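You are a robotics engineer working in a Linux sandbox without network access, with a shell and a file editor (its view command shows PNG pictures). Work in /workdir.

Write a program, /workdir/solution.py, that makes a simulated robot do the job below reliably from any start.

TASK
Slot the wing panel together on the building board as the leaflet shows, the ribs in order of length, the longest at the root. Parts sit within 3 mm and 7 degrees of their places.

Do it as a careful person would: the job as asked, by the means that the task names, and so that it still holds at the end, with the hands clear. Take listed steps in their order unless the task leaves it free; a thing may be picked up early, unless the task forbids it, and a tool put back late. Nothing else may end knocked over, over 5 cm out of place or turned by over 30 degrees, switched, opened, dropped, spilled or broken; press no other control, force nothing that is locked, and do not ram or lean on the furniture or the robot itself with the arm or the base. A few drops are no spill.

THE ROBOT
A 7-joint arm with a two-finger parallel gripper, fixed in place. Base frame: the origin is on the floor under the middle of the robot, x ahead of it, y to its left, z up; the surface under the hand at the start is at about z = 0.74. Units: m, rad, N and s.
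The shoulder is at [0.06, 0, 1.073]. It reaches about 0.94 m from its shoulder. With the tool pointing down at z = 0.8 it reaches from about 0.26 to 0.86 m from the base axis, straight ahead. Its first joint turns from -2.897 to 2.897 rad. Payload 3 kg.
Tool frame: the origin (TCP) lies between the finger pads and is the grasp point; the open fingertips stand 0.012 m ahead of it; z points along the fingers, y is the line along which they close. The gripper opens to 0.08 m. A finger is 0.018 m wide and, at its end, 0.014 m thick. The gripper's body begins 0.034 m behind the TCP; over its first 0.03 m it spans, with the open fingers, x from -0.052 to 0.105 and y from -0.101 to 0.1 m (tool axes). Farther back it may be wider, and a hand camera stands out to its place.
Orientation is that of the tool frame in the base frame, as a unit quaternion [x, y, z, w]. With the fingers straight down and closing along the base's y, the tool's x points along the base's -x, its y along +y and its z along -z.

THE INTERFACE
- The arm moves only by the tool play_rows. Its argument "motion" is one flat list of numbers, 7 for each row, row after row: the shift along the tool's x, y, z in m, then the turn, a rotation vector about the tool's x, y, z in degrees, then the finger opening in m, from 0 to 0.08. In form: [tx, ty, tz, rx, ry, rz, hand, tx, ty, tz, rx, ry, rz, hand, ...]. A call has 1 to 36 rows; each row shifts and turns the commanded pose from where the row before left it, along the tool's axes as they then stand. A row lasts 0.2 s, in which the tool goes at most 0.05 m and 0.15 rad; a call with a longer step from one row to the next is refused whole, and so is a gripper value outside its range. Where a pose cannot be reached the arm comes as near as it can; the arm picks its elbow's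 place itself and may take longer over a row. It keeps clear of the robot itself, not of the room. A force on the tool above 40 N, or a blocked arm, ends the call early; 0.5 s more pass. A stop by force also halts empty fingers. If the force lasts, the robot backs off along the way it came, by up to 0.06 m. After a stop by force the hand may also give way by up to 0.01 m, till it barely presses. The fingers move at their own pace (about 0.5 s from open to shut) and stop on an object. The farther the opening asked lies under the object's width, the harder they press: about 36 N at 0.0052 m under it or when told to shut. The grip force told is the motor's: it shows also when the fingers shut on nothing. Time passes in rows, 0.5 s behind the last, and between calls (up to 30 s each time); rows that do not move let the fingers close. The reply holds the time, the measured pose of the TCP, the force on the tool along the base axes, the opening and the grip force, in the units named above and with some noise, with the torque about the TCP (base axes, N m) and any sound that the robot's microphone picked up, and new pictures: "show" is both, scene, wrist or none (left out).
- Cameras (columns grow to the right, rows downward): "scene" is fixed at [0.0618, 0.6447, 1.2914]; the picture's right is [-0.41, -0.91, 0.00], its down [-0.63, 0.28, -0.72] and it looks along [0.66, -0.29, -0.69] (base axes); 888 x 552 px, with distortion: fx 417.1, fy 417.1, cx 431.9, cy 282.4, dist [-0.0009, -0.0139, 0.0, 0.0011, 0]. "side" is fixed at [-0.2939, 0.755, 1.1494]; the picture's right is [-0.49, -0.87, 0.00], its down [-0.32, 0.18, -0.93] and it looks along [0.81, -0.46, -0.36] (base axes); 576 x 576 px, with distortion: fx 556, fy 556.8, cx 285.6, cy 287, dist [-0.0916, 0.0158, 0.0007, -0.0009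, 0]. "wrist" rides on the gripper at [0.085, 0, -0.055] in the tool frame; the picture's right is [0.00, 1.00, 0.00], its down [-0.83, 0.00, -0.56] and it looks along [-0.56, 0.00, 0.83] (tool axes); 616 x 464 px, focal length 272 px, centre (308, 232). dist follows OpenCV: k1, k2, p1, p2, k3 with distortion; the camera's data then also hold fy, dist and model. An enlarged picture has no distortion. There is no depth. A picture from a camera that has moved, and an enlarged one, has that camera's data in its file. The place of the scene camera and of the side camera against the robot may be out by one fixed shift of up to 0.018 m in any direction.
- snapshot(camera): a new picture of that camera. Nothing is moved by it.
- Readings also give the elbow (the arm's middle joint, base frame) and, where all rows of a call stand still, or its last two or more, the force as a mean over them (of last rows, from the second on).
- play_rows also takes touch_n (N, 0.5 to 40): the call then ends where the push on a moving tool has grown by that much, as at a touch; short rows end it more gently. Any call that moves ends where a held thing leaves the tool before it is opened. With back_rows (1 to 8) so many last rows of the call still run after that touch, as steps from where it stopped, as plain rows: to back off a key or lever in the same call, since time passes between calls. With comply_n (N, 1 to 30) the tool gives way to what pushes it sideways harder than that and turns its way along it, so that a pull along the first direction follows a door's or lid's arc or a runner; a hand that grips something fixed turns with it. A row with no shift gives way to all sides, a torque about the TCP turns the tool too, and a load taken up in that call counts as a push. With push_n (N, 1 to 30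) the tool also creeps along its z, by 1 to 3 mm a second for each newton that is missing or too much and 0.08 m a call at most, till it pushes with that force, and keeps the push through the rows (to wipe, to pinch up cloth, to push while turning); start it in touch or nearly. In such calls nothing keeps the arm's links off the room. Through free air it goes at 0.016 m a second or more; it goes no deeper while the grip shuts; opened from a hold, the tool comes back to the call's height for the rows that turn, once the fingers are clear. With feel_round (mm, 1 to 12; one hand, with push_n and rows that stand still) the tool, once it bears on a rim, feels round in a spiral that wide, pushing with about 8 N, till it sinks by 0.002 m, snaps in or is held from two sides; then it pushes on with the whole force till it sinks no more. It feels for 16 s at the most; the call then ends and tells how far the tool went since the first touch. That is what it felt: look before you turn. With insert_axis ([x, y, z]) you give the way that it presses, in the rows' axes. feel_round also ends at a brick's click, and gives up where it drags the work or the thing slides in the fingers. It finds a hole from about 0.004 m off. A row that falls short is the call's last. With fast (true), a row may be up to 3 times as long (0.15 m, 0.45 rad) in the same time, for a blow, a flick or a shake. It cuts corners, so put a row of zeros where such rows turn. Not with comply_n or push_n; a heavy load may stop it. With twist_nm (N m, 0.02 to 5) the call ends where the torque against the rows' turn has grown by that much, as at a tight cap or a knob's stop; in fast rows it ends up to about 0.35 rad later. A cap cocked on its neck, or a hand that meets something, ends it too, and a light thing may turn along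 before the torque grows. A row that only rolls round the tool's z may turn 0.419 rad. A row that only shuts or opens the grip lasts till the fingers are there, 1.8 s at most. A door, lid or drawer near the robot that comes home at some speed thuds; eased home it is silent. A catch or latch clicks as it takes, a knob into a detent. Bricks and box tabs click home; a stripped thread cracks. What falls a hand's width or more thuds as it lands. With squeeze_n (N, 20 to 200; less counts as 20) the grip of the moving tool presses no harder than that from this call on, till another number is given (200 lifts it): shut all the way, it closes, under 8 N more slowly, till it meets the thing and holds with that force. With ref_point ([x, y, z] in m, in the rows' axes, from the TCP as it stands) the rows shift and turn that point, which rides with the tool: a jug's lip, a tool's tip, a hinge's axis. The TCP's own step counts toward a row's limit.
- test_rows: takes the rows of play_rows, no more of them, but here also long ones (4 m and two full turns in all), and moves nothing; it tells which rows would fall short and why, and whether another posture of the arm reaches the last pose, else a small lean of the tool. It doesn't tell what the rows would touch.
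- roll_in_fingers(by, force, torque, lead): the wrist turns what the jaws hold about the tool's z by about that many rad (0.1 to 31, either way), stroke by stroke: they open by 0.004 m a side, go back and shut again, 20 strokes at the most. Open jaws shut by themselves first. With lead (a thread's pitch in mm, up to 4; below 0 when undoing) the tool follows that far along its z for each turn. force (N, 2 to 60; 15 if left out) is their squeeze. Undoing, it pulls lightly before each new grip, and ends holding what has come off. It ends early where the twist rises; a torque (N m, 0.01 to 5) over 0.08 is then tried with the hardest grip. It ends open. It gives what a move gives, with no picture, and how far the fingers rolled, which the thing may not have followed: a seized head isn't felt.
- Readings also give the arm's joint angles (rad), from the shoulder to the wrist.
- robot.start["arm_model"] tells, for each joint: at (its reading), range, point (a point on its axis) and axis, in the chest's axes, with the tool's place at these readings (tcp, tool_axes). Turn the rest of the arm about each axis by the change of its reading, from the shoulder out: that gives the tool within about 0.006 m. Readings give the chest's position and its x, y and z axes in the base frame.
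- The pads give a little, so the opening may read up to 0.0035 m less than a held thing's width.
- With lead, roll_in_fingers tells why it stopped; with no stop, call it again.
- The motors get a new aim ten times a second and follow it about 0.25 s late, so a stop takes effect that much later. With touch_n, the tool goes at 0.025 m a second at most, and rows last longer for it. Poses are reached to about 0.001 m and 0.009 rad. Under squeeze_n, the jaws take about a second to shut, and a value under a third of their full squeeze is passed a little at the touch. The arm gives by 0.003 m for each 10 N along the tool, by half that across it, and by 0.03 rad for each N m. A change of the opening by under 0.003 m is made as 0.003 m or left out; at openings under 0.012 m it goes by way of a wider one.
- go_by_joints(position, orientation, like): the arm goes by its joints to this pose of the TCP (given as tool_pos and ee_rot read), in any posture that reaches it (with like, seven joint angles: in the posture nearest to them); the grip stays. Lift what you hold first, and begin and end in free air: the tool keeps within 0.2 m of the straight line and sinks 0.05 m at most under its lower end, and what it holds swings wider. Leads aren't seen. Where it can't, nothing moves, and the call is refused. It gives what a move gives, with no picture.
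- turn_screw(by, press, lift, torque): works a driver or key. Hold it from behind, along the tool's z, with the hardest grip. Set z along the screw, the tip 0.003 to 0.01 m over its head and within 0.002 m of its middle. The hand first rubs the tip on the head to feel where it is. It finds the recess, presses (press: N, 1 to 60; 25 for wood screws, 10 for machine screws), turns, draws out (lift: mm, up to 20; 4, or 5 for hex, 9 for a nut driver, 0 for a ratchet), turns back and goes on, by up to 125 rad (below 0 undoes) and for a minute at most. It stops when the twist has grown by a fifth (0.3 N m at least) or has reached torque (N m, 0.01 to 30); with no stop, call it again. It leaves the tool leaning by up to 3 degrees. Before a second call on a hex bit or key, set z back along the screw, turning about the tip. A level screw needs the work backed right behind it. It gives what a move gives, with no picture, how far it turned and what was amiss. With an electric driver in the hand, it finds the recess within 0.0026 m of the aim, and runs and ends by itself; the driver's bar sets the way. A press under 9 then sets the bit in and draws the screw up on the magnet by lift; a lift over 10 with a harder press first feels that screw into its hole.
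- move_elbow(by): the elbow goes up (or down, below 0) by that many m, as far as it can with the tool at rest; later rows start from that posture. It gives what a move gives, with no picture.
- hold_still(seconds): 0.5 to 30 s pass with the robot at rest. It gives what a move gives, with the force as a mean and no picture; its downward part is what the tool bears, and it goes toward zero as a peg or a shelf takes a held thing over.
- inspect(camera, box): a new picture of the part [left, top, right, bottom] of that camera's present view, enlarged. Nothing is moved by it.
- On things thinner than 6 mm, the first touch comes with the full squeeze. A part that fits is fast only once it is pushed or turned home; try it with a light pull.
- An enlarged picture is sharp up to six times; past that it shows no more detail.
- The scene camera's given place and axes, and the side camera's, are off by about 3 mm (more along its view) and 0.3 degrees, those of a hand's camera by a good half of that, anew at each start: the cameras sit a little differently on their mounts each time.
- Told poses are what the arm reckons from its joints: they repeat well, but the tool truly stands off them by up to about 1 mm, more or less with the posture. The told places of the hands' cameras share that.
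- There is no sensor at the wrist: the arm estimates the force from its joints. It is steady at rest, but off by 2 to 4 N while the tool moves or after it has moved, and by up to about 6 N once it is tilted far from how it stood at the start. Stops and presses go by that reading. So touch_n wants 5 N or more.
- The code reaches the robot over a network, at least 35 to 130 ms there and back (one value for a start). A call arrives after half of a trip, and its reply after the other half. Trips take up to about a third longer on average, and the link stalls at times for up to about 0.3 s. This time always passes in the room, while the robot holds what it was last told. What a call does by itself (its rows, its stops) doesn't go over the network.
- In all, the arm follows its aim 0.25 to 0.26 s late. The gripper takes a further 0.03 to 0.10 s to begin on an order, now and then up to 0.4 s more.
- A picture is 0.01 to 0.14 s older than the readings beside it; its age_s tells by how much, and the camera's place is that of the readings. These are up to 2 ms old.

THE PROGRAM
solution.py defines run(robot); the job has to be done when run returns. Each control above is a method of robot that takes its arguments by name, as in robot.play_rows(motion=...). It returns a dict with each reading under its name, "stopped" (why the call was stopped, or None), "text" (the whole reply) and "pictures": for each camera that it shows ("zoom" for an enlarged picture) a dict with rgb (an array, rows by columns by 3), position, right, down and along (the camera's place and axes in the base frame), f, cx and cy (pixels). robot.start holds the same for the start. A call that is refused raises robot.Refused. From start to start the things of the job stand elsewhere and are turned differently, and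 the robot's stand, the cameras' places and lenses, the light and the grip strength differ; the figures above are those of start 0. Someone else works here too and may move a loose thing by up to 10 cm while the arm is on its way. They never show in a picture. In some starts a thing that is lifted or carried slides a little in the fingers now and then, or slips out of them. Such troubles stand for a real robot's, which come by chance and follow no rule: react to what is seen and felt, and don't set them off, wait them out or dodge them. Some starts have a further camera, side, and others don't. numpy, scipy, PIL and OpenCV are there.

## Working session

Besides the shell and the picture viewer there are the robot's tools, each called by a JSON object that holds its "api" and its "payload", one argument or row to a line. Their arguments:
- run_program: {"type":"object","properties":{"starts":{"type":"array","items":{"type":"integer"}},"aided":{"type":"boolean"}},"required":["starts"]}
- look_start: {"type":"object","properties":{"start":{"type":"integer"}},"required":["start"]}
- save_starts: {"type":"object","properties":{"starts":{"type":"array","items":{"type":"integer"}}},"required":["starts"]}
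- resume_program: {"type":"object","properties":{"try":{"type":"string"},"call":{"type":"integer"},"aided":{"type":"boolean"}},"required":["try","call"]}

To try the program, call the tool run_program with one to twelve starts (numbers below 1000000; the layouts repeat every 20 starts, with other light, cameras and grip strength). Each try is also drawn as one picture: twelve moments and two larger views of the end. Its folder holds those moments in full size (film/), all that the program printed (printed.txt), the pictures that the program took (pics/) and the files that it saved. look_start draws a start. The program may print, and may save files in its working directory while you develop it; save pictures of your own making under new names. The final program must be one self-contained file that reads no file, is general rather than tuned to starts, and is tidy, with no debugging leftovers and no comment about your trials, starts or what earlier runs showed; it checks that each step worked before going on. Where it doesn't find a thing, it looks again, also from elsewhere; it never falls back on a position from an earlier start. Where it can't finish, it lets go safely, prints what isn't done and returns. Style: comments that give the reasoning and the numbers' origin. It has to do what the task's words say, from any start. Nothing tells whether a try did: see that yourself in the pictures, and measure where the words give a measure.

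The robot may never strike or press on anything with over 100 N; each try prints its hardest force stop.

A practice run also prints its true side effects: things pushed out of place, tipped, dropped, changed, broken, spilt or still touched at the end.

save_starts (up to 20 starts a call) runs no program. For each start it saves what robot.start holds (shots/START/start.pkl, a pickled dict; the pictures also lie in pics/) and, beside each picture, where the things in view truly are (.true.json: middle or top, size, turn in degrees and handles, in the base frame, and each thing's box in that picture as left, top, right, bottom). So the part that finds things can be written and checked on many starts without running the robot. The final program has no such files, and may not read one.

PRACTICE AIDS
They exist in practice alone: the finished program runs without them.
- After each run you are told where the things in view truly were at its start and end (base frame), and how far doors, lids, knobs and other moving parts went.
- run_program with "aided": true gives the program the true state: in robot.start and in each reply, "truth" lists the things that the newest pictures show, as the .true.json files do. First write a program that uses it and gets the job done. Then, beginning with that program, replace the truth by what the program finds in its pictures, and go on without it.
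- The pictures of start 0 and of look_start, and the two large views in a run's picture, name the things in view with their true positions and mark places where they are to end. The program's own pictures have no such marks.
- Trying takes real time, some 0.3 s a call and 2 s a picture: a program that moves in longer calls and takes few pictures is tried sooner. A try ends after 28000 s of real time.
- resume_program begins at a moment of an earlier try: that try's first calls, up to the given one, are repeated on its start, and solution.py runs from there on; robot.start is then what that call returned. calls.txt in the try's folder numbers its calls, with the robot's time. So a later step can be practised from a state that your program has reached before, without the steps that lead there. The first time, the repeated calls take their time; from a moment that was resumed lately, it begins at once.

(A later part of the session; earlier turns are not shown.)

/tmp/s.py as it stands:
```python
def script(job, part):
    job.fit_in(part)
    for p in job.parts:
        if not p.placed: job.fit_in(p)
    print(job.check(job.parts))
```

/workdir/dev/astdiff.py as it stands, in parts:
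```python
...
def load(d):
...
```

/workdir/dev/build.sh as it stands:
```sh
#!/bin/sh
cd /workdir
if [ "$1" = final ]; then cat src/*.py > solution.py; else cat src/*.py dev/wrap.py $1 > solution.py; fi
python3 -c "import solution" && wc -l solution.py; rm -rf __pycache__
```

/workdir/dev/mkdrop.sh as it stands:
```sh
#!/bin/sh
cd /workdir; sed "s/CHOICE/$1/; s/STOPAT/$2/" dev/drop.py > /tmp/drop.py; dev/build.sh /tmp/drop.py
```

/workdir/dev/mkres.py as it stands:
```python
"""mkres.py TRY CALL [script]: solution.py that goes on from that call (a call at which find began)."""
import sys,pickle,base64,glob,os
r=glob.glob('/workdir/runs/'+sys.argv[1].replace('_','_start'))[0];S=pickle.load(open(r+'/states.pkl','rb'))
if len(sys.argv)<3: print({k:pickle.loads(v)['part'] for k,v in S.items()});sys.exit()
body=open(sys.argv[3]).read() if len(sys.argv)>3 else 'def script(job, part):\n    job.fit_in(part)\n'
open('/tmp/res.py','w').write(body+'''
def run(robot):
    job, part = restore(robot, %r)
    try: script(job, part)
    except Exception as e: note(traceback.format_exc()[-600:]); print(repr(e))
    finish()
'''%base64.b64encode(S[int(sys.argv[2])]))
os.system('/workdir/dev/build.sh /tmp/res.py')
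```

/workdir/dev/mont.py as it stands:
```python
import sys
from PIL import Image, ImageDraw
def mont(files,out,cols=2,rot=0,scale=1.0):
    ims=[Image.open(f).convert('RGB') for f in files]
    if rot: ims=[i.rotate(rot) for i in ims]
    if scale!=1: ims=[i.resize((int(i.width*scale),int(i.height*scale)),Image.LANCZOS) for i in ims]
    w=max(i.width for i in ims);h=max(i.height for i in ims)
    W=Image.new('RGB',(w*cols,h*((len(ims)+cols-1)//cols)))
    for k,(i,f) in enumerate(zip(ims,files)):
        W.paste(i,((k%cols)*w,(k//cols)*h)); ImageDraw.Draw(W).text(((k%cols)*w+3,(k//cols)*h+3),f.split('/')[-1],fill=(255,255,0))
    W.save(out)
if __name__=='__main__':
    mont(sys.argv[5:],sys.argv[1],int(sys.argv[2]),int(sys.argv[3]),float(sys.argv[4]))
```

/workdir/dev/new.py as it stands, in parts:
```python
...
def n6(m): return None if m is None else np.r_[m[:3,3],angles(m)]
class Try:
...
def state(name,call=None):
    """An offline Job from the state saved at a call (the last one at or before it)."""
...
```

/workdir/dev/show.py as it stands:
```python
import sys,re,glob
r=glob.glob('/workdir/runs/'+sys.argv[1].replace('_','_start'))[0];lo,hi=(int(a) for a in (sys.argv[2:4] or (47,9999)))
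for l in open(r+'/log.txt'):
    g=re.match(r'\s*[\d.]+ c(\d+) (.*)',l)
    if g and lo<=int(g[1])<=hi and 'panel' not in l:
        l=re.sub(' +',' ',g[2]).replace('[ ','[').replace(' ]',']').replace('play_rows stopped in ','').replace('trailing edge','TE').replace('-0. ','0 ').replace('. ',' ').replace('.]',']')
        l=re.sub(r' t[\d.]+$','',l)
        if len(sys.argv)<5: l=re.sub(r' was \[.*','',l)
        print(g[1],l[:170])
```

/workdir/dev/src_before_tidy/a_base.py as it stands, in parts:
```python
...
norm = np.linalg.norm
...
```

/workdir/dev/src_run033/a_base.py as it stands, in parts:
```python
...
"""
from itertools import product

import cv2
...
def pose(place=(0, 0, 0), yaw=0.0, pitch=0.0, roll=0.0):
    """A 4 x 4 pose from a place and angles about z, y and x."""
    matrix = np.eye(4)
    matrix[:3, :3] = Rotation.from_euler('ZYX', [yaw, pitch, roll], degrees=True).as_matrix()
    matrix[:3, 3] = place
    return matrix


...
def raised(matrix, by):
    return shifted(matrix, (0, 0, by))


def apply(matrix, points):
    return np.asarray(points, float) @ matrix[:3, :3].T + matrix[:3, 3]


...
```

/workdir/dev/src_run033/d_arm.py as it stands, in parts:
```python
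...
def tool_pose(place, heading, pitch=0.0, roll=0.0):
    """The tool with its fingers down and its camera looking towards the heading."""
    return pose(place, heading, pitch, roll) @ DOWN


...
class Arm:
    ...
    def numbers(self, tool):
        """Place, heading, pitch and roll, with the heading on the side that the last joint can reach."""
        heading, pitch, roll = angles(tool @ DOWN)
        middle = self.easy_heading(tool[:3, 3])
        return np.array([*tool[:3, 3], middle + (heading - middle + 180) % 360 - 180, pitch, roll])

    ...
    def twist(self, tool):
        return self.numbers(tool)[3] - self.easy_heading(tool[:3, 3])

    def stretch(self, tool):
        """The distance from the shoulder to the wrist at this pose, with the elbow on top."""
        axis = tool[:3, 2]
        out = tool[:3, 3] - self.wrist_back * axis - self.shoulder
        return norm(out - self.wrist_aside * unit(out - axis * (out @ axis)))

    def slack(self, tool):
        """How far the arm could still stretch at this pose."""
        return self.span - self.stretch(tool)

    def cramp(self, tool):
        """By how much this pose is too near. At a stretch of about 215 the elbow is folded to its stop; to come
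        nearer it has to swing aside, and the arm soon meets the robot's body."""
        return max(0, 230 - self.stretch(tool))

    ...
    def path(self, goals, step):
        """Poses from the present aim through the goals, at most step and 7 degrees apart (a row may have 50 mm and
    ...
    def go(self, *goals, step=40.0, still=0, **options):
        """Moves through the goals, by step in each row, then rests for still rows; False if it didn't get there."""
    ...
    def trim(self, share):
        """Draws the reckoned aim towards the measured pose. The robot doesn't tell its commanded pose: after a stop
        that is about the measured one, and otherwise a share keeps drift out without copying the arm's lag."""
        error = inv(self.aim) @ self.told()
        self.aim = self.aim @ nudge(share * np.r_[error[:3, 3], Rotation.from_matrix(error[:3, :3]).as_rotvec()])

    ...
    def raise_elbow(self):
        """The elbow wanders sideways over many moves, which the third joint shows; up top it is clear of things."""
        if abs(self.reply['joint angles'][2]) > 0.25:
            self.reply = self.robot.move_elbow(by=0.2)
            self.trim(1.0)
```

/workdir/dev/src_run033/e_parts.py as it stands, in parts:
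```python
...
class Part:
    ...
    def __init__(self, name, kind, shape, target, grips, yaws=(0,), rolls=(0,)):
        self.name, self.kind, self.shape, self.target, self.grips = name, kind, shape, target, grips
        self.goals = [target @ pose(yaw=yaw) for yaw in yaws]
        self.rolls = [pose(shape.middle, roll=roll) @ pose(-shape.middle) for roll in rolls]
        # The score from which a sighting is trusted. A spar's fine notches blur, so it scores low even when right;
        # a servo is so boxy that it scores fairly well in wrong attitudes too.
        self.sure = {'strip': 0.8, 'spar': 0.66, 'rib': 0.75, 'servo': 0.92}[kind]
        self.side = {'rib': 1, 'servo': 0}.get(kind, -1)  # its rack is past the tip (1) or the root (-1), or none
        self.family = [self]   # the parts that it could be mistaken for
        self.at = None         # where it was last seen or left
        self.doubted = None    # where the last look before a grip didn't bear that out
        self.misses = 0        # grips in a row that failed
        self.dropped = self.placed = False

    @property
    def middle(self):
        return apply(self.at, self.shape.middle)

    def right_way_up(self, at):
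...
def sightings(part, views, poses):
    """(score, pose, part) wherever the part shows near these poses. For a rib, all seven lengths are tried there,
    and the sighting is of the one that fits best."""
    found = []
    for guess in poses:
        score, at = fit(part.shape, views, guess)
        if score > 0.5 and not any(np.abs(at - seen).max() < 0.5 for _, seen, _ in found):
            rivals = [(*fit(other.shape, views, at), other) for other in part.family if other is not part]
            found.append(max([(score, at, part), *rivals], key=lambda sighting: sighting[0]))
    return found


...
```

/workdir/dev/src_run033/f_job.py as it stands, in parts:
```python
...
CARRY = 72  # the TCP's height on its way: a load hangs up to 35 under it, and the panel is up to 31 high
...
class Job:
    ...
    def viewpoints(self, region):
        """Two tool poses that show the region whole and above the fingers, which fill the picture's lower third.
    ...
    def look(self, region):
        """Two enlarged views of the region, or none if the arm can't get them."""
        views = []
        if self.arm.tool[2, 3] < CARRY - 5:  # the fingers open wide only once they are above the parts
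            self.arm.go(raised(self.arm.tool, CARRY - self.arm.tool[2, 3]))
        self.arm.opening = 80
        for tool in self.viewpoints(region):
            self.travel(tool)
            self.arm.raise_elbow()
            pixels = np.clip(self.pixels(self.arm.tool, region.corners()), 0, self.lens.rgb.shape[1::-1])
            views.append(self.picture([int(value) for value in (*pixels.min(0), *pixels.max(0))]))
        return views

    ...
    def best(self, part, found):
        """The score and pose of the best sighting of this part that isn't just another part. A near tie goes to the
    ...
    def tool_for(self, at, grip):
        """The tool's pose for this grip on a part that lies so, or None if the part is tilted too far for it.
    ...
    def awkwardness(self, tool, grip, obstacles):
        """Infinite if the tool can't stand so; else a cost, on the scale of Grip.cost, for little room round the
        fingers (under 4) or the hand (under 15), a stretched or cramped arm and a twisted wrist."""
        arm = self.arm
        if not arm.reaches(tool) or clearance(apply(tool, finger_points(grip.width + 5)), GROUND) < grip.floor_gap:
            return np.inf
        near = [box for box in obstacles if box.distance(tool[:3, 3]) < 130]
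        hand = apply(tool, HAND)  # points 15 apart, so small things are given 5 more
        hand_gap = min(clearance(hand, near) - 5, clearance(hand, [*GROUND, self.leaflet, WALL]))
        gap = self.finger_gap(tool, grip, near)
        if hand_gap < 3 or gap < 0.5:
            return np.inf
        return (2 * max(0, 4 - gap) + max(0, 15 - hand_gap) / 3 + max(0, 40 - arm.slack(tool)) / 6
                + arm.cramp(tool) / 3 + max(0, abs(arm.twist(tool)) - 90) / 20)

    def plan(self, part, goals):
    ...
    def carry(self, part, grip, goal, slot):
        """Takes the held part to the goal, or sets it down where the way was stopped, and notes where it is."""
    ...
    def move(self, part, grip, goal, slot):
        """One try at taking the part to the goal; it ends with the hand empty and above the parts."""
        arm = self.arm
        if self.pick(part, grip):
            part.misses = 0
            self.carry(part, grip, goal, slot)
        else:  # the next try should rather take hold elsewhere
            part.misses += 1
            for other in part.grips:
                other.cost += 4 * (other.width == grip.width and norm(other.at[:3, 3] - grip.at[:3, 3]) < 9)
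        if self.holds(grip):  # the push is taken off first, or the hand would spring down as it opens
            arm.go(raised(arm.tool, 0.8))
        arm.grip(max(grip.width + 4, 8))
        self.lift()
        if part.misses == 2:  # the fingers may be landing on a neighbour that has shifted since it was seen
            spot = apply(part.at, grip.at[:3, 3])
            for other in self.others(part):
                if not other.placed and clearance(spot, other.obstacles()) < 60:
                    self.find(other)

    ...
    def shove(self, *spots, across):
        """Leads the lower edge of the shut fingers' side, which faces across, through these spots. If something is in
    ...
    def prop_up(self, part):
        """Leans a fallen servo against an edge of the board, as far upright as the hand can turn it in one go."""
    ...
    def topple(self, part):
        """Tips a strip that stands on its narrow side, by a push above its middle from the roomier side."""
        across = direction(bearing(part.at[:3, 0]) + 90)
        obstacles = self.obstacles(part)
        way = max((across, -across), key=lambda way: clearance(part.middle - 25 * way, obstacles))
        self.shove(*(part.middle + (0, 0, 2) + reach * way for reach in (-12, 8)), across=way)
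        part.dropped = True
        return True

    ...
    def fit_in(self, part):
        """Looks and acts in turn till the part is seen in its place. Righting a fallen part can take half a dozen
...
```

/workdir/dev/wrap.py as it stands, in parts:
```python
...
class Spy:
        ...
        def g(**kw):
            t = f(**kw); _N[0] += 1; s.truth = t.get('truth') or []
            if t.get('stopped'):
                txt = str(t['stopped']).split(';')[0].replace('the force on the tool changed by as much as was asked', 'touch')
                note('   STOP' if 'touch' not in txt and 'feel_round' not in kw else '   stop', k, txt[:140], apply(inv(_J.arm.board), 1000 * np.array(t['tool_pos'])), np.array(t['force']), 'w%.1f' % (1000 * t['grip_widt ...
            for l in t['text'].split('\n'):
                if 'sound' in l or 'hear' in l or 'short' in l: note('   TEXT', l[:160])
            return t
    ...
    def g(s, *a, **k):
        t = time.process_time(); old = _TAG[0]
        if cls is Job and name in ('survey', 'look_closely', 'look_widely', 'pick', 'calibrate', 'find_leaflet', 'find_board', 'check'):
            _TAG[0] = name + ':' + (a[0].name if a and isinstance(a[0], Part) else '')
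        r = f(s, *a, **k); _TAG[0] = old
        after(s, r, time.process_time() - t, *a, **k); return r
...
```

```bash
cd /workdir && cat > /tmp/t.py <<'E'
import sys;sys.path[:0]=['/workdir/dev']
from new import *
st=pickle.load(open(glob.glob('/workdir/shots/*/start.pkl')[0],'rb'));m=st['arm_model']
np.set_printoptions(precision=3)
for k in ('at','range','point','axis','tcp'): print(k,np.array(m[k]).round(3).tolist())
J,part=state('034_112',420);print(part.name,n6(part.at),'shoulder',J.arm.shoulder)
J.move=lambda p,g,goal,slot: print('pick',J.arm.numbers(J.tool_for(p.at,g)),'put',J.arm.numbers(goal@g.at),[ (round(J.arm.stretch(t)),round(J.arm.twist(t))) for t in (J.tool_for(p.at,g),goal@g.at)])
J.prop_up(part)
J,part=state('034_112',395);print(part.name,n6(part.at))
J.move=lambda p,g,goal,slot: print('pick',J.arm.numbers(J.tool_for(p.at,g)),'put',J.arm.numbers(goal@g.at),[ (round(J.arm.stretch(t)),round(J.arm.twist(t))) for t in (J.tool_for(p.at,g),goal@g.at)])
part.at=pose((-83,-119.2,-3.9),89.2,0.5,88.5);J.prop_up(part)
T=Try('034_112')
for e in T.log:
    if 375<e['call']<440: print(e['call'],e['tag'],np.array(e['tool'])[:3,3].round(),np.round(e['q'],2))
E
python3 /tmp/t.py
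```

```text
at [0.151, -0.378, 0.008, 2.575, 0.003, 0.944, 0.157]
range [[-2.862, 2.862], [-1.728, 1.728], [-2.862, 2.862], [0.105, 3.037], [-2.862, 2.862], [-0.576, 3.124], [-3.648, 2.077]]
point [[0.06, 0.0, 0.0], [0.06, 0.0, 0.0], [-0.055, -0.018, 0.294], [0.02, -0.005, 0.324], [0.376, 0.051, 0.166], [0.376, 0.051, 0.166], [0.462, 0.065, 0.059]]
axis [[0.0, 0.0, 1.0], [-0.151, 0.989, 0.0], [-0.365, -0.056, 0.929], [-0.158, 0.987, -0.003], [0.8, 0.126, -0.586], [-0.156, 0.988, -0.0], [0.0, -0.0, -1.0]]
tcp [0.462, 0.065, -0.041]
servo 2 [-103.46  -110.429   38.411  117.007   -0.646   70.261] shoulder [  85.537 -362.385  323.495]
pick [-82.729 -98.849  55.131  27.384  30.259  -0.   ] put [-76.    -65.721  21.363  90.    -15.     -0.   ] [(246, -140), (239, -74)]
servo 2 [ -85.989 -120.068   -1.154   89.709   -0.      89.771]
pick [ -68.515 -119.373    6.819  179.033  -18.499    0.   ] put [-160.     -73.683   10.495  270.      45.       0.   ] [(213, 12), (270, 95)]
378 look_closely:servo 2 [586.  31. 879.] [ 0.6   0.29 -0.53  2.3   0.25  0.61  1.61]
380 pick:servo 2 [586. -11. 796.] [ 0.22  0.53 -0.25  2.08  0.23  0.82 -0.02]
394 look_closely:servo 2 [301. 164. 859.] [ 2.83  0.51 -1.93  2.99  0.98  0.58  0.17]
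397 look_closely:servo 2 [302. 157. 867.] [ 2.86  0.54 -1.99  3.    0.96  0.61  0.05]
399 pick:servo 2 [304. 154. 797.] [ 2.59 -0.26 -1.96  2.85  1.79  0.02 -2.76]
411 look_closely:servo 2 [319. 175. 843.] [ 2.76 -0.47 -1.96  2.55  2.27 -0.57 -3.65]
414 look_closely:servo 2 [308. 192. 880.] [ 2.86 -0.26 -2.07  2.47  2.7  -0.57 -2.47]
417 look_closely:servo 2 [307. 193. 890.] [ 2.87 -0.21 -2.09  2.47  2.79 -0.57 -2.13]
420 look_closely:servo 2 [329. 170. 877.] [ 2.8  -0.28 -2.11  2.46  2.7  -0.57 -3.65]
426 look_closely:servo 2 [313. 185. 851.] [ 2.79 -0.44 -1.96  2.53  2.34 -0.58 -3.65]
429 look_closely:servo 2 [311. 189. 886.] [ 2.88 -0.23 -2.12  2.46  2.77 -0.57 -1.55]
435 look_closely:servo 2 [312. 188. 846.] [ 2.8  -0.44 -1.96  2.54  2.3  -0.56 -3.65]
438 look_closely:servo 2 [310. 188. 878.] [ 2.88 -0.26 -2.1   2.47  2.71 -0.56 -1.86]
```

```bash
cd /workdir && python3 - <<'E'
from dev.ed import sub
# cramp judged at the carrying height, where the wrist is level with the shoulder
sub('f','''        return (2 * max(0, 4 - gap) + max(0, 15 - hand_gap) / 3 + max(0, 40 - arm.slack(tool)) / 6
                + arm.cramp(tool) / 3 + max(0, abs(arm.twist(tool)) - 90) / 20)
''','''        cramp = arm.cramp(raised(tool, CARRY - tool[2, 3]))  # worst on the way, with the wrist nearer the shoulder
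        return (2 * max(0, 4 - gap) + max(0, 15 - hand_gap) / 3 + max(0, 40 - arm.slack(tool)) / 6
                + cramp / 3 + max(0, abs(arm.twist(tool)) - 90) / 20)
''')
sub('d','''            self.reply = self.robot.move_elbow(by=0.2)
            self.trim(1.0)
''','''            self.reply = self.robot.move_elbow(by=0.2)
            self.trim(1.0)

    def unwind(self):
        """After a cramped pose the elbow can be so far round that it doesn't come back by itself. The arm then goes
        by its joints to the posture in which it started, from high up, since that way isn't straight."""
        if abs(self.reply['joint angles'][2]) > 1:
            self.go(tool_pose((0, 0, 300), self.numbers(self.tool)[3]))
            start = self.robot.start
            with suppress(self.robot.Refused):
                self.reply = self.robot.go_by_joints(position=start['tool_pos'], orientation=start['ee_rot'],
                                                     like=start['joint angles'])
            self.trim(1.0)
''')
sub('a','''from itertools import product
''','''from contextlib import suppress
from itertools import product
''')
sub('f','''        self.arm.opening = 80
        for tool in self.viewpoints(region):
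''','''        self.arm.opening = 80
        self.arm.unwind()
        for tool in self.viewpoints(region):
''')
sub('e','''        self.dropped = self.placed = False

    @property
    def middle(self):
        return apply(self.at, self.shape.middle)
''','''        self.taken = self.dropped = self.placed = False

    @property
    def middle(self):
        return apply(self.at, self.shape.middle)

    def rivals(self, at):
        """The parts that a sighting of this one at that pose might really be. Once it has been told from its family
        and taken, that leaves only the loose ones that someone could have moved there (by 100, and turned)."""
        return [other for other in self.family if other is not self and (
            not self.taken or other.at is None or not other.placed and norm((other.at - at)[:3, 3]) < 150)]
''')
sub('e','''for other in part.family if other is not part]''','''for other in part.rivals(at)]''')
sub('e','''For a rib, all seven lengths are tried there,
    and the sighting is of the one that fits best."""''','''For a rib, the other lengths are tried there
    too, and the sighting is of the one that fits best."""''')
sub('f','''            part.misses = 0
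            self.carry(''','''            part.taken, part.misses = True, 0
            self.carry(''')
E
grep -n "def sightings" -A12 src/e_parts.py
python3 - <<'E'
import sys;sys.path[:0]=['/workdir/dev']
import pickle,glob
st=pickle.load(open(glob.glob('/workdir/shots/*/start.pkl')[0],'rb'));print({k:type(st[k]) for k in ('tool_pos','ee_rot','joint angles')})
for d in sorted(glob.glob('/workdir/shots/*/start.pkl'))[:20]:
    st=pickle.load(open(d,'rb'));print(d.split('/')[-2],[round(x,2) for x in st['tool_pos']],[round(x,2) for x in st['joint angles']],end='; ')
E
python3 dev/mkres.py 034_112; python3 dev/mkres.py 034_105
```

```text
162:def sightings(part, views, poses):
163-    """(score, pose, part) wherever the part shows near these poses. For a rib, the other lengths are tried there
164-    too, and the sighting is of the one that fits best."""
165-    found = []
166-    for guess in poses:
167-        score, at = fit(part.shape, views, guess)
168-        if score > 0.5 and not any(np.abs(at - seen).max() < 0.5 for _, seen, _ in found):
169-            rivals = [(*fit(other.shape, views, at), other) for other in part.rivals(at)]
170-            found.append(max([(score, at, part), *rivals], key=lambda sighting: sighting[0]))
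171-    return found
172-
173-
174-def standing(part, sweeps, yaws, rolls=(0,)):
{'tool_pos': <class 'list'>, 'ee_rot': <class 'list'>, 'joint angles': <class 'list'>}
0 [0.37, 0.32, 1.07] [0.77, -0.32, 0.03, 2.41, 0.01, 1.05, 0.79]; 1 [0.32, 0.37, 1.0] [0.95, -0.2, 0.01, 2.5, 0.0, 0.85, 0.96]; 10 [0.38, 0.3, 1.03] [0.74, -0.27, 0.01, 2.48, 0.0, 0.93, 0.75]; 11 [0.41, 0.21, 1.06] [0.54, -0.41, 0.0, 2.51, 0.0, 1.03, 0.54]; 12 [0.48, -0.06, 1.07] [-0.12, -0.39, -0.02, 2.47, -0.01, 1.06, -0.13]; 13 [0.37, 0.42, 1.01] [0.93, -0.0, 0.0, 2.24, 0.0, 0.9, 0.93]; 14 [0.07, 0.45, 1.02] [1.12, -0.24, 0.43, 2.45, 0.12, 0.91, 1.46]; 15 [0.28, 0.32, 1.0] [0.95, -0.37, 0.01, 2.67, 0.01, 0.84, 0.96]; 16 [0.06, 0.39, 1.09] [1.25, -0.52, 0.29, 2.53, 0.16, 1.12, 1.43]; 17 [0.12, 0.53, 1.03] [1.46, 0.01, 0.0, 2.16, 0.0, 0.97, 1.46]; 18 [0.35, 0.33, 1.05] [0.88, -0.29, -0.02, 2.44, -0.01, 0.99, 0.86]; 19 [0.11, 0.43, 1.07] [1.31, -0.34, 0.13, 2.44, 0.05, 1.04, 1.41]; 2 [0.33, 0.45, 1.09] [1.02, -0.08, 0.0, 2.11, 0.0, 1.11, 1.03]; 3 [0.46, 0.06, 1.03] [0.15, -0.38, 0.01, 2.57, 0.0, 0.94, 0.16]; 4 [0.41, 0.27, 1.01] [0.65, -0.26, 0.01, 2.52, 0.0, 0.89, 0.65]; 5 [0.2, 0.5, 1.05] [1.29, -0.05, 0.0, 2.19, 0.0, 1.01, 1.3]; 6 [0.19, 0.42, 1.03] [1.27, -0.27, 0.0, 2.47, 0.0, 0.94, 1.28]; 7 [0.43, 0.21, 0.99] [0.52, -0.23, 0.0, 2.56, 0.0, 0.81, 0.52]; 8 [0.31, 0.38, 0.99] [0.98, -0.16, 0.01, 2.48, 0.0, 0.82, 0.98]; 9 [0.16, 0.45, 1.0] [1.35, -0.16, 0.01, 2.45, 0.0, 0.85, 1.35]; {44: 'trailing edge', 63: 'trailing edge', 69: 'brown spar', 91: 'brown spar', 95: 'pale spar', 110: 'pale spar', 141: 'pale spar', 159: 'pale spar', 165: 'rib 1', 182: 'rib 1', 188: 'rib 2', 205: 'rib 2', 209: 'rib 3', 229: 'rib 3', 234: 'rib 4', 252: 'rib 4', 257: 'rib 5', 275: 'rib 5', 281: 'rib 6', 299: 'rib 6', 304: 'rib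 7', 322: 'rib 7', 326: 'servo 1', 345: 'servo 1', 350: 'servo 2', 364: 'servo 2', 391: 'servo 2', 408: 'servo 2', 423: 'servo 2', 432: 'servo 2', 441: 'servo 2', 450: 'servo 2', 459: 'servo 2', 474: 'servo 2', 483: 'servo 2', 492: 'servo 2', 501: 'servo 2', 510: 'servo 2', 524: 'servo 2', 538: 'servo 2', 552: 'servo 2', 566: 'servo 2', 580: 'servo 2', 594: 'servo 2', 608: 'servo 2', 622: 'servo 2', 636: 'servo 2', 650: 'servo 2'}
{46: 'trailing edge', 62: 'trailing edge', 77: 'trailing edge', 92: 'trailing edge', 107: 'trailing edge', 122: 'trailing edge', 137: 'trailing edge', 153: 'trailing edge', 168: 'trailing edge', 183: 'trailing edge', 198: 'trailing edge', 219: 'trailing edge', 224: 'brown spar', 242: 'brown spar', 247: 'pale spar', 264: 'pale spar', 269: 'rib 1', 286: 'rib 1', 291: 'rib 2', 305: 'rib 2', 336: 'rib 2', 347: 'rib 2', 367: 'rib 2', 371: 'rib 3', 385: 'rib 3'}
```

```bash
cd /workdir && python3 dev/show.py 034_105 46 224 | cut -c1-130 | head -70
```

```text
46 survey t26.5 
52 close TE True 112 [-217.5 131.6 -6.7 83 1.6 -0.2] 112 104 103
52  plan [25 0 12.5 0 0 0] 16.0 [0 98.8 0 172 0 0]
57  pick [-218 131.5 -5 83.1 1.5 -0.2] w14.9 [0.1 -0.3 -0.4]
60 DROP at [-24.4 102 72]
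72 close TE True 121 [-19.6 122.4 7.7 155 0 89.8] 121 107 105
72 WIDE TE [0.2 98.6] 55 121
72  plan None
72  plan None
72 STAND park TE False
77  shove [-23 115.1 9.7] [-14.5 133.3 9.7]
77 STAND topple TE True
87 close TE True 119 [-10.7 140.7 7.4 150.2 0 -89.9] 119 105 103
87 WIDE TE [-17.9 126] 55 119
87  plan None
87  plan None
87 STAND park TE False
92  shove [-18.6 126.8 9.4] [-8.7 144.2 9.4]
92 STAND topple TE True
102 close TE True 114 [-5.8 150.7 6.5 149.5 3.1 -84.9] 114 100 98
102 WIDE TE [-12.7 137.3] 55 114
102  plan None
102  plan None
102 STAND park TE False
107  shove [-13.9 136.9 8.8] [-3.7 154.1 8.8]
107 STAND topple TE True
117 close TE True 112 [-0.1 160.7 5.4 150.4 2.7 -85.5] 112 101 91
117 WIDE TE [-7.8 147.3] 55 112
117  plan None
117  plan None
117 STAND park TE False
122  shove [-8 146.8 7.7] [1.9 164.1 7.7]
122 STAND topple TE True
132 close TE True 111 [6.1 171.2 5.1 144.9 2.6 -86.5] 111 96 96
132 WIDE TE [-2.1 157.2] 55 111
132  plan None
132  plan None
132 STAND park TE False
137  shove [-3.1 158.2 7.3] [8.4 174.5 7.3]
137 STAND topple TE True
148 close TE True 107 [13 179.6 4.1 142.1 2.5 -55] 107 101 100
148 WIDE TE [3.8 168] 55 107
148  plan None
148  plan None
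148 STAND park TE False
153  shove [18.3 186.6 8.4] [6 170.8 8.4]
153 STAND topple TE True
163 close TE True 112 [5.5 171.7 5 143.7 2.6 -86.6] 112 101 100
163 WIDE TE [10.9 177.1] 55 112
163  plan None
163  plan None
163 STAND park TE False
168  shove [-3.9 158.8 7.3] [7.9 174.9 7.3]
168 STAND topple TE True
178 close TE True 110 [12 180 3.9 142.1 2.5 -54.7] 110 101 100
178 WIDE TE [3.2 168.5] 55 110
178  plan None
178  plan None
178 STAND park TE False
183  shove [17.3 186.9 8.2] [5 171.1 8.2]
183 STAND topple TE True
193 close TE True 113 [4.7 171 5.2 144 2.6 -86.6] 113 101 100
193 WIDE TE [9.9 177.5] 55 113
193  plan None
193  plan None
193 STAND park TE False
198  shove [-4.8 158.1 7.4] [7 174.2 7.4]
198 STAND topple TE True
207 close TE True 114 [9.5 176.9 -1.7 143.9 3 -0.2] 114 101 99
207 WIDE TE [2.3 167.8] 55 114
```

```bash
cd /workdir && python3 - <<'E'
from dev.ed import sub
sub('f','''        """Tips a strip that stands on its narrow side, by a push above its middle from the roomier side."""
''','''        """Tips a strip that stands on its narrow side, from the roomier side. The push is only 2.5 under its top,
        or it would slide."""
''')
sub('f','''        self.shove(*(part.middle + (0, 0, 2) + reach * way for reach in (-12, 8)), across=way)
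''','''        high_up = part.middle + (0, 0, part.shape.box.high[1] - 2.5)
        self.shove(high_up - 12 * way, high_up + 8 * way, across=way)
''')
E
python3 dev/mkres.py 034_105 62
```

```text
1812 solution.py
```

{"api": "resume_program", "payload": {
  "try": "034_start105",
  "call": 62
}}

```text
start 105: the program ran to its end; ended at 251 s after 42 calls; force stops 0; side effects: none; picture: runs/035_start105/film.png
truly, at the start (base frame, m): main spar middle [0.197, 0.671, 0.749], turned 45.0 degrees; low spar middle [0.236, 0.655, 0.755], turned 44.0 degrees; trailing edge middle [0.355, 0.572, 0.748], turned 38.0 degrees; leading edge middle [0.296, 0.585, 0.753], turned 45.0 degrees; carbon spar middle [0.271, 0.61, 0.751], turned 45.0 degrees; wing rib middle [0.649, 0.111, 0.759], turned 45.0 degrees; wing rib middle [0.756, 0.247, 0.759], turned 45.0 degrees; wing rib middle [0.587, 0.143, 0.759], turned 47.0 degrees; wing rib middle [0.779, 0.213, 0.759], turned 45.0 degrees; wing rib middle [0.667, 0.073, 0.759], turned 45.0 degrees; wing rib middle [0.608, 0.127, 0.759], turned 45.0 degrees; wing rib middle [0.715, 0.263, 0.759], turned 45.0 degrees; wing servo middle [0.556, 0.413, 0.755], turned 44.0 degrees; wing servo middle [0.399, 0.197, 0.755], turned -124.0 degrees; white propeller middle [-0.019, 0.596, 0.747], turned -45.0 degrees; orange propeller middle [0.013, 0.629, 0.747], turned -45.0 degrees
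truly, at the end (base frame, m): main spar middle [0.197, 0.671, 0.749], turned 45.0 degrees; low spar middle [0.236, 0.655, 0.755], turned 44.0 degrees; trailing edge middle [0.486, 0.394, 0.754], turned 127.0 degrees; leading edge middle [0.296, 0.585, 0.753], turned 45.0 degrees; carbon spar middle [0.271, 0.61, 0.751], turned 45.0 degrees; wing rib middle [0.649, 0.111, 0.759], turned 45.0 degrees; wing rib middle [0.756, 0.247, 0.759], turned 45.0 degrees; wing rib middle [0.587, 0.143, 0.759], turned 47.0 degrees; wing rib middle [0.779, 0.213, 0.759], turned 45.0 degrees; wing rib middle [0.667, 0.073, 0.759], turned 45.0 degrees; wing rib middle [0.608, 0.127, 0.759], turned 45.0 degrees; wing rib middle [0.715, 0.263, 0.759], turned 45.0 degrees; wing servo middle [0.556, 0.413, 0.755], turned 44.0 degrees; wing servo middle [0.399, 0.197, 0.755], turned -124.0 degrees; wing leaflet middle [0.705, 0.547, 0.873], turned -48.0 degrees
```

```bash
cd /workdir && python3 dev/show.py 035_105 0 224 | cut -c1-130 | head -40; printf 'def script(job, part):\n    part.taken = True\n    job.fit_in(part)\n' > /tmp/s.py; python3 dev/mkres.py 034_105 385 /tmp/s.py
```

```text
10 close TE True 120 [-15.9 129.6 7.5 155 -0.1 -89.9] 120 105 104
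10 WIDE TE [0.2 98.6] 55 120
10  plan None
10  plan None
10 STAND park TE False
15  shove [-22.7 115.1 13] [-14.3 133.2 13]
15 STAND topple TE True
25 close TE True 115 [-12.4 136.1 0.1 151.8 2.4 3.7] 115 103 97
25 WIDE TE [-17.6 126] 55 115
25  plan [0 0 12.5 0 0 0] 16.0 [0 98.8 0 172 0 0]
29  pick [-12.2 135.7 0.7 151.8 2.3 3.6] w15.2 [0.1 -0.4 0.1]
34  stop row 5: touch [0.5 99.1 12.8] [-0.6 0.2 0.5] w15.2
34  seat [0.2 0.4 0.3] [-0.6 0.2 0.5]
42 close TE True 108 [-0.1 99.3 -0.3 172 0 -0.6] 108 96 96
42 END cpu 21
1813 solution.py
```

{"api": "resume_program", "payload": {
  "try": "034_start105",
  "call": 385
}}

```text
start 105: the program ran to its end; ended at 1042 s after 52 calls; force stops 0; side effects: none; picture: runs/036_start105/film.png
truly, at the start (base frame, m): main spar middle [0.197, 0.671, 0.749], turned 45.0 degrees; low spar middle [0.236, 0.655, 0.755], turned 44.0 degrees; trailing edge middle [0.355, 0.572, 0.748], turned 38.0 degrees; leading edge middle [0.296, 0.585, 0.753], turned 45.0 degrees; carbon spar middle [0.271, 0.61, 0.751], turned 45.0 degrees; wing rib middle [0.649, 0.111, 0.759], turned 45.0 degrees; wing rib middle [0.756, 0.247, 0.759], turned 45.0 degrees; wing rib middle [0.587, 0.143, 0.759], turned 47.0 degrees; wing rib middle [0.779, 0.213, 0.759], turned 45.0 degrees; wing rib middle [0.667, 0.073, 0.759], turned 45.0 degrees; wing rib middle [0.608, 0.127, 0.759], turned 45.0 degrees; wing rib middle [0.715, 0.263, 0.759], turned 45.0 degrees; wing servo middle [0.556, 0.413, 0.755], turned 44.0 degrees; wing servo middle [0.399, 0.197, 0.755], turned -124.0 degrees; white propeller middle [-0.019, 0.596, 0.747], turned -45.0 degrees; orange propeller middle [0.013, 0.629, 0.747], turned -45.0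 degrees
truly, at the end (base frame, m): main spar middle [0.416, 0.324, 0.759], turned 135.0 degrees; low spar middle [0.441, 0.349, 0.757], turned 135.0 degrees; trailing edge middle [0.486, 0.394, 0.754], turned 127.0 degrees; leading edge middle [0.296, 0.585, 0.753], turned 45.0 degrees; carbon spar middle [0.271, 0.61, 0.751], turned 45.0 degrees; wing rib middle [0.334, 0.454, 0.763], turned 45.0 degrees; wing rib middle [0.367, 0.417, 0.763], turned 45.0 degrees; wing rib middle [0.399, 0.379, 0.763], turned 45.0 degrees; wing rib middle [0.779, 0.213, 0.759], turned 45.0 degrees; wing rib middle [0.667, 0.073, 0.759], turned 45.0 degrees; wing rib middle [0.608, 0.127, 0.759], turned 45.0 degrees; wing rib middle [0.715, 0.263, 0.759], turned 45.0 degrees; wing servo middle [0.568, 0.413, 0.755], turned 14.0 degrees; wing servo middle [0.399, 0.197, 0.755], turned -124.0 degrees; wing leaflet middle [0.709, 0.548, 0.873], turned -49.0 degrees; battery deck middle [0.172, 0.709, 0.748], turned -45.0 degrees
```

```bash
cd /workdir && python3 dev/show.py 036_105 0 624 | cut -c1-130 | head -50; cat > /tmp/s.py <<'E'
def script(job, part):
    job.robot.start = dict(job.robot.start, **{'tool_pos': [0.48, -0.06, 1.07], 'ee_rot': [0.0, 1.0, 0.0, 0.0], 'joint angles': [-0.12, -0.39, -0.02, 2.47, -0.01, 1.06, -0.13]})
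    job.fit_in(part)
E
python3 dev/mkres.py 034_112 423 /tmp/s.py
```

```text
10 close rib 3 True 122 [63.5 -16.6 22.4 93 6.3 -89.8] 122 61 60
10 WIDE rib 3 [-12.5 23] 55 122
10  plan None
10  plan None
10 STAND park rib 3 False
10  plan [0 -10.5 13.5 0 0 90] 27 [-27.3 -68 1.5 0 0 -90]
15  pick [63.5 -16.8 22.6 93 6.3 -89.8] w25.7 [-0.1 0.3 -2.8]
28  shove [-13.9 -66 6] [-13.9 -65 -9]
28 STAND rib 3 True
34 close rib 3 True 101 [-26.9 -62.6 -10.2 -0.8 0 0.3] 101 78 60
34  plan [18 0 23 180 0 0] 3 [-50 0.2 0 90 0 0]
38  pick [-26.7 -62.4 -10 -0.8 -0.1 0.5] w2.3 [-0.6 -0.2 0.3]
43  seat [-0.3 0 -0.1] [-1.7 -0.4 2.4]
52 close rib 3 True 107 [-50 0.1 -0.4 90.4 0 -0.7] 107 54 51
52 END cpu 17
1813 solution.py
```

{"api": "resume_program", "payload": {
  "try": "034_start112",
  "call": 423
}}

```text
start 112: the program ran to its end; ended at 1026 s after 60 calls; force stops 0; side effects: none; picture: runs/037_start112/film.png
truly, at the start (base frame, m): main spar middle [0.523, 0.457, 0.757], turned 0.0 degrees; low spar middle [0.526, 0.419, 0.755], turned -2.0 degrees; trailing edge middle [0.523, 0.314, 0.752], turned 0.0 degrees; leading edge middle [0.526, 0.346, 0.753], turned -1.0 degrees; carbon spar middle [0.523, 0.39, 0.751], turned 0.0 degrees; wing rib middle [0.437, -0.23, 0.759], turned 0.0 degrees; wing rib middle [0.609, -0.21, 0.759], turned 0.0 degrees; wing rib middle [0.43, -0.15, 0.759], turned 0.0 degrees; wing rib middle [0.602, -0.25, 0.759], turned 0.0 degrees; wing rib middle [0.423, -0.27, 0.759], turned 0.0 degrees; wing rib middle [0.42, -0.19, 0.759], turned 0.0 degrees; wing rib middle [0.591, -0.17, 0.759], turned 0.0 degrees; wing servo middle [0.594, 0.099, 0.755], turned -100.0 degrees; wing servo middle [0.611, 0.006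, 0.755], turned -93.0 degrees; wing leaflet middle [0.818, 0.083, 0.873], turned -91.0 degrees
truly, at the end (base frame, m): main spar middle [0.423, 0.085, 0.759], turned 90.0 degrees; low spar middle [0.459, 0.085, 0.757], turned 90.0 degrees; trailing edge middle [0.522, 0.086, 0.754], turned 82.0 degrees; leading edge middle [0.526, 0.346, 0.753], turned -1.0 degrees; carbon spar middle [0.523, 0.39, 0.751], turned 0.0 degrees; wing rib middle [0.457, 0.235, 0.763], turned 0.0 degrees; wing rib middle [0.454, 0.185, 0.763], turned 0.0 degrees; wing rib middle [0.451, 0.135, 0.763], turned -1.0 degrees; wing rib middle [0.447, 0.085, 0.763], turned 0.0 degrees; wing rib middle [0.443, 0.035, 0.763], turned 1.0 degrees; wing rib middle [0.44, -0.015, 0.763], turned 0.0 degrees; wing rib middle [0.437, -0.065, 0.763], turned 0.0 degrees; wing servo middle [0.441, 0.16, 0.766], turned -90.0 degrees; wing servo middle [0.441, 0.01, 0.766], turned -90.0 degrees; wing leaflet middle [0.818, 0.083, 0.873], turned -91.0 degrees
```

```bash
cd /workdir && python3 dev/show.py 037_112 0 624 | cut -c1-150 | head -50; python3 - <<'E'
import json,numpy as np
L=json.load(open('/workdir/runs/037_start112/log.json'))
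for l in L[:12]: print(l['call'],l['tag'],np.round(np.array(l['tool'])[:3,3]),np.round(l['q'],2))
E
```

```text
1  TEXT out of reach, approached as far as the arm can: row 1 (row 1: joint 6, 7 at its end (1 is at the shoulder); short by 0.033 m and 0.0 rad)
8 close servo 2 True 103 [-113.9 -115 -3.8 118.4 0.5 90.1] 103 93 89
8  plan None
8  plan None
8 STAND park servo 2 False
8  plan None
8  plan None
8  plan [0 11 11 90 90 0] 42 [-160 -74.6 -5.4 180 0 45]
12  pick [-114.5 -115.3 -4.4 118.4 -0.1 90.6] w41.1 [-0.2 -0.3 0.5]
20 STAND prop_up servo 2 True
24 close servo 2 True 115 [-159.6 -78.9 -4.2 179.9 -0.1 58] 115 101 81
24  plan None
24  plan None
24 STAND park servo 2 False
24  plan [0 9.5 16.5 90 60 0] 42 [-160 -70.6 -7.3 180 0 25]
29  pick [-159.3 -79.1 -4.3 179.8 0.1 58.1] w41.1 [-0.1 -0.2 -0.1]
37 STAND prop_up servo 2 True
43 close servo 2 True 117 [-159.8 -73.2 -9.2 -179.7 0.1 -0.7] 117 92 91
43  plan [3.1 0 26.9 0 15 0] 13 [75 18 1 90 0 0]
47  pick [-159.8 -72.9 -9.4 -179.9 0.1 -0.5] w12.0 [0.3 0 0.5]
52  stop row 5: touch [75.2 21.2 28.2] [-3.8 0.4 0.4] w12.0
52  seat [0.2 0.4 -0.3] [-3.8 0.4 0.4]
60 close servo 2 True 112 [75.4 18.4 1.4 90.4 -0.3 -0.7] 112 59
60 END cpu 16
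5 look_closely:servo 2 [313. 192. 895.] [ 0.29 -0.37  0.45  2.97  0.32  0.52  1.51]
8 look_closely:servo 2 [343. 157. 875.] [ 0.72 -0.25 -0.26  2.96 -0.16  0.42 -1.7 ]
10 pick:servo 2 [313. 191. 797.] [ 0.79  0.1  -0.1   2.96  0.16  0.09 -1.54]
22 look_closely:servo 2 [399. 246. 883.] [ 0.87 -0.02 -0.25  2.67 -0.01  0.48 -2.51]
24 look_closely:servo 2 [317. 246. 883.] [ 0.72 -0.18  0.04  2.87  0.01  0.45  0.76]
26 pick:servo 2 [352. 245. 802.] [ 0.76  0.18 -0.06  2.78 -0.08  0.16 -2.36]
40 look_closely:servo 2 [399. 246. 884.] [ 1.29 -0.02 -0.66  2.66 -0.04  0.5  -2.48]
43 look_closely:servo 2 [316. 247. 884.] [ 1.02 -0.19 -0.28  2.86 -0.1   0.47  0.84]
45 pick:servo 2 [350. 249. 808.] [ 1.16  0.2  -0.39  2.65 -0.24  0.5  -0.58]
58 look_closely:servo 2 [441. -30. 893.] [ 0.3  -0.15 -0.4   2.78 -0.13  0.51 -1.56]
60 look_closely:servo 2 [440.  51. 893.] [ 0.06 -0.14  0.08  2.77  0.02  0.51  1.68]
```

```bash
cd /workdir && rm -rf dev/src_run037 && cp -r src dev/src_run037 && python3 dev/names.py; awk 'length>120{print FILENAME": "FNR}' src/*.py; dev/mkdrop.sh "n < 1 and rng.random() < 0.3" "none"
```

```text
unused local box _pic
unused local t _pic
unused local _F restore
unused local _J restore
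unused local _J _init2
unused local _F run
unused local edges add_plate
never used ['zlib', '__getattr__']
unknown attrs {'CELL'}
1838 solution.py
```

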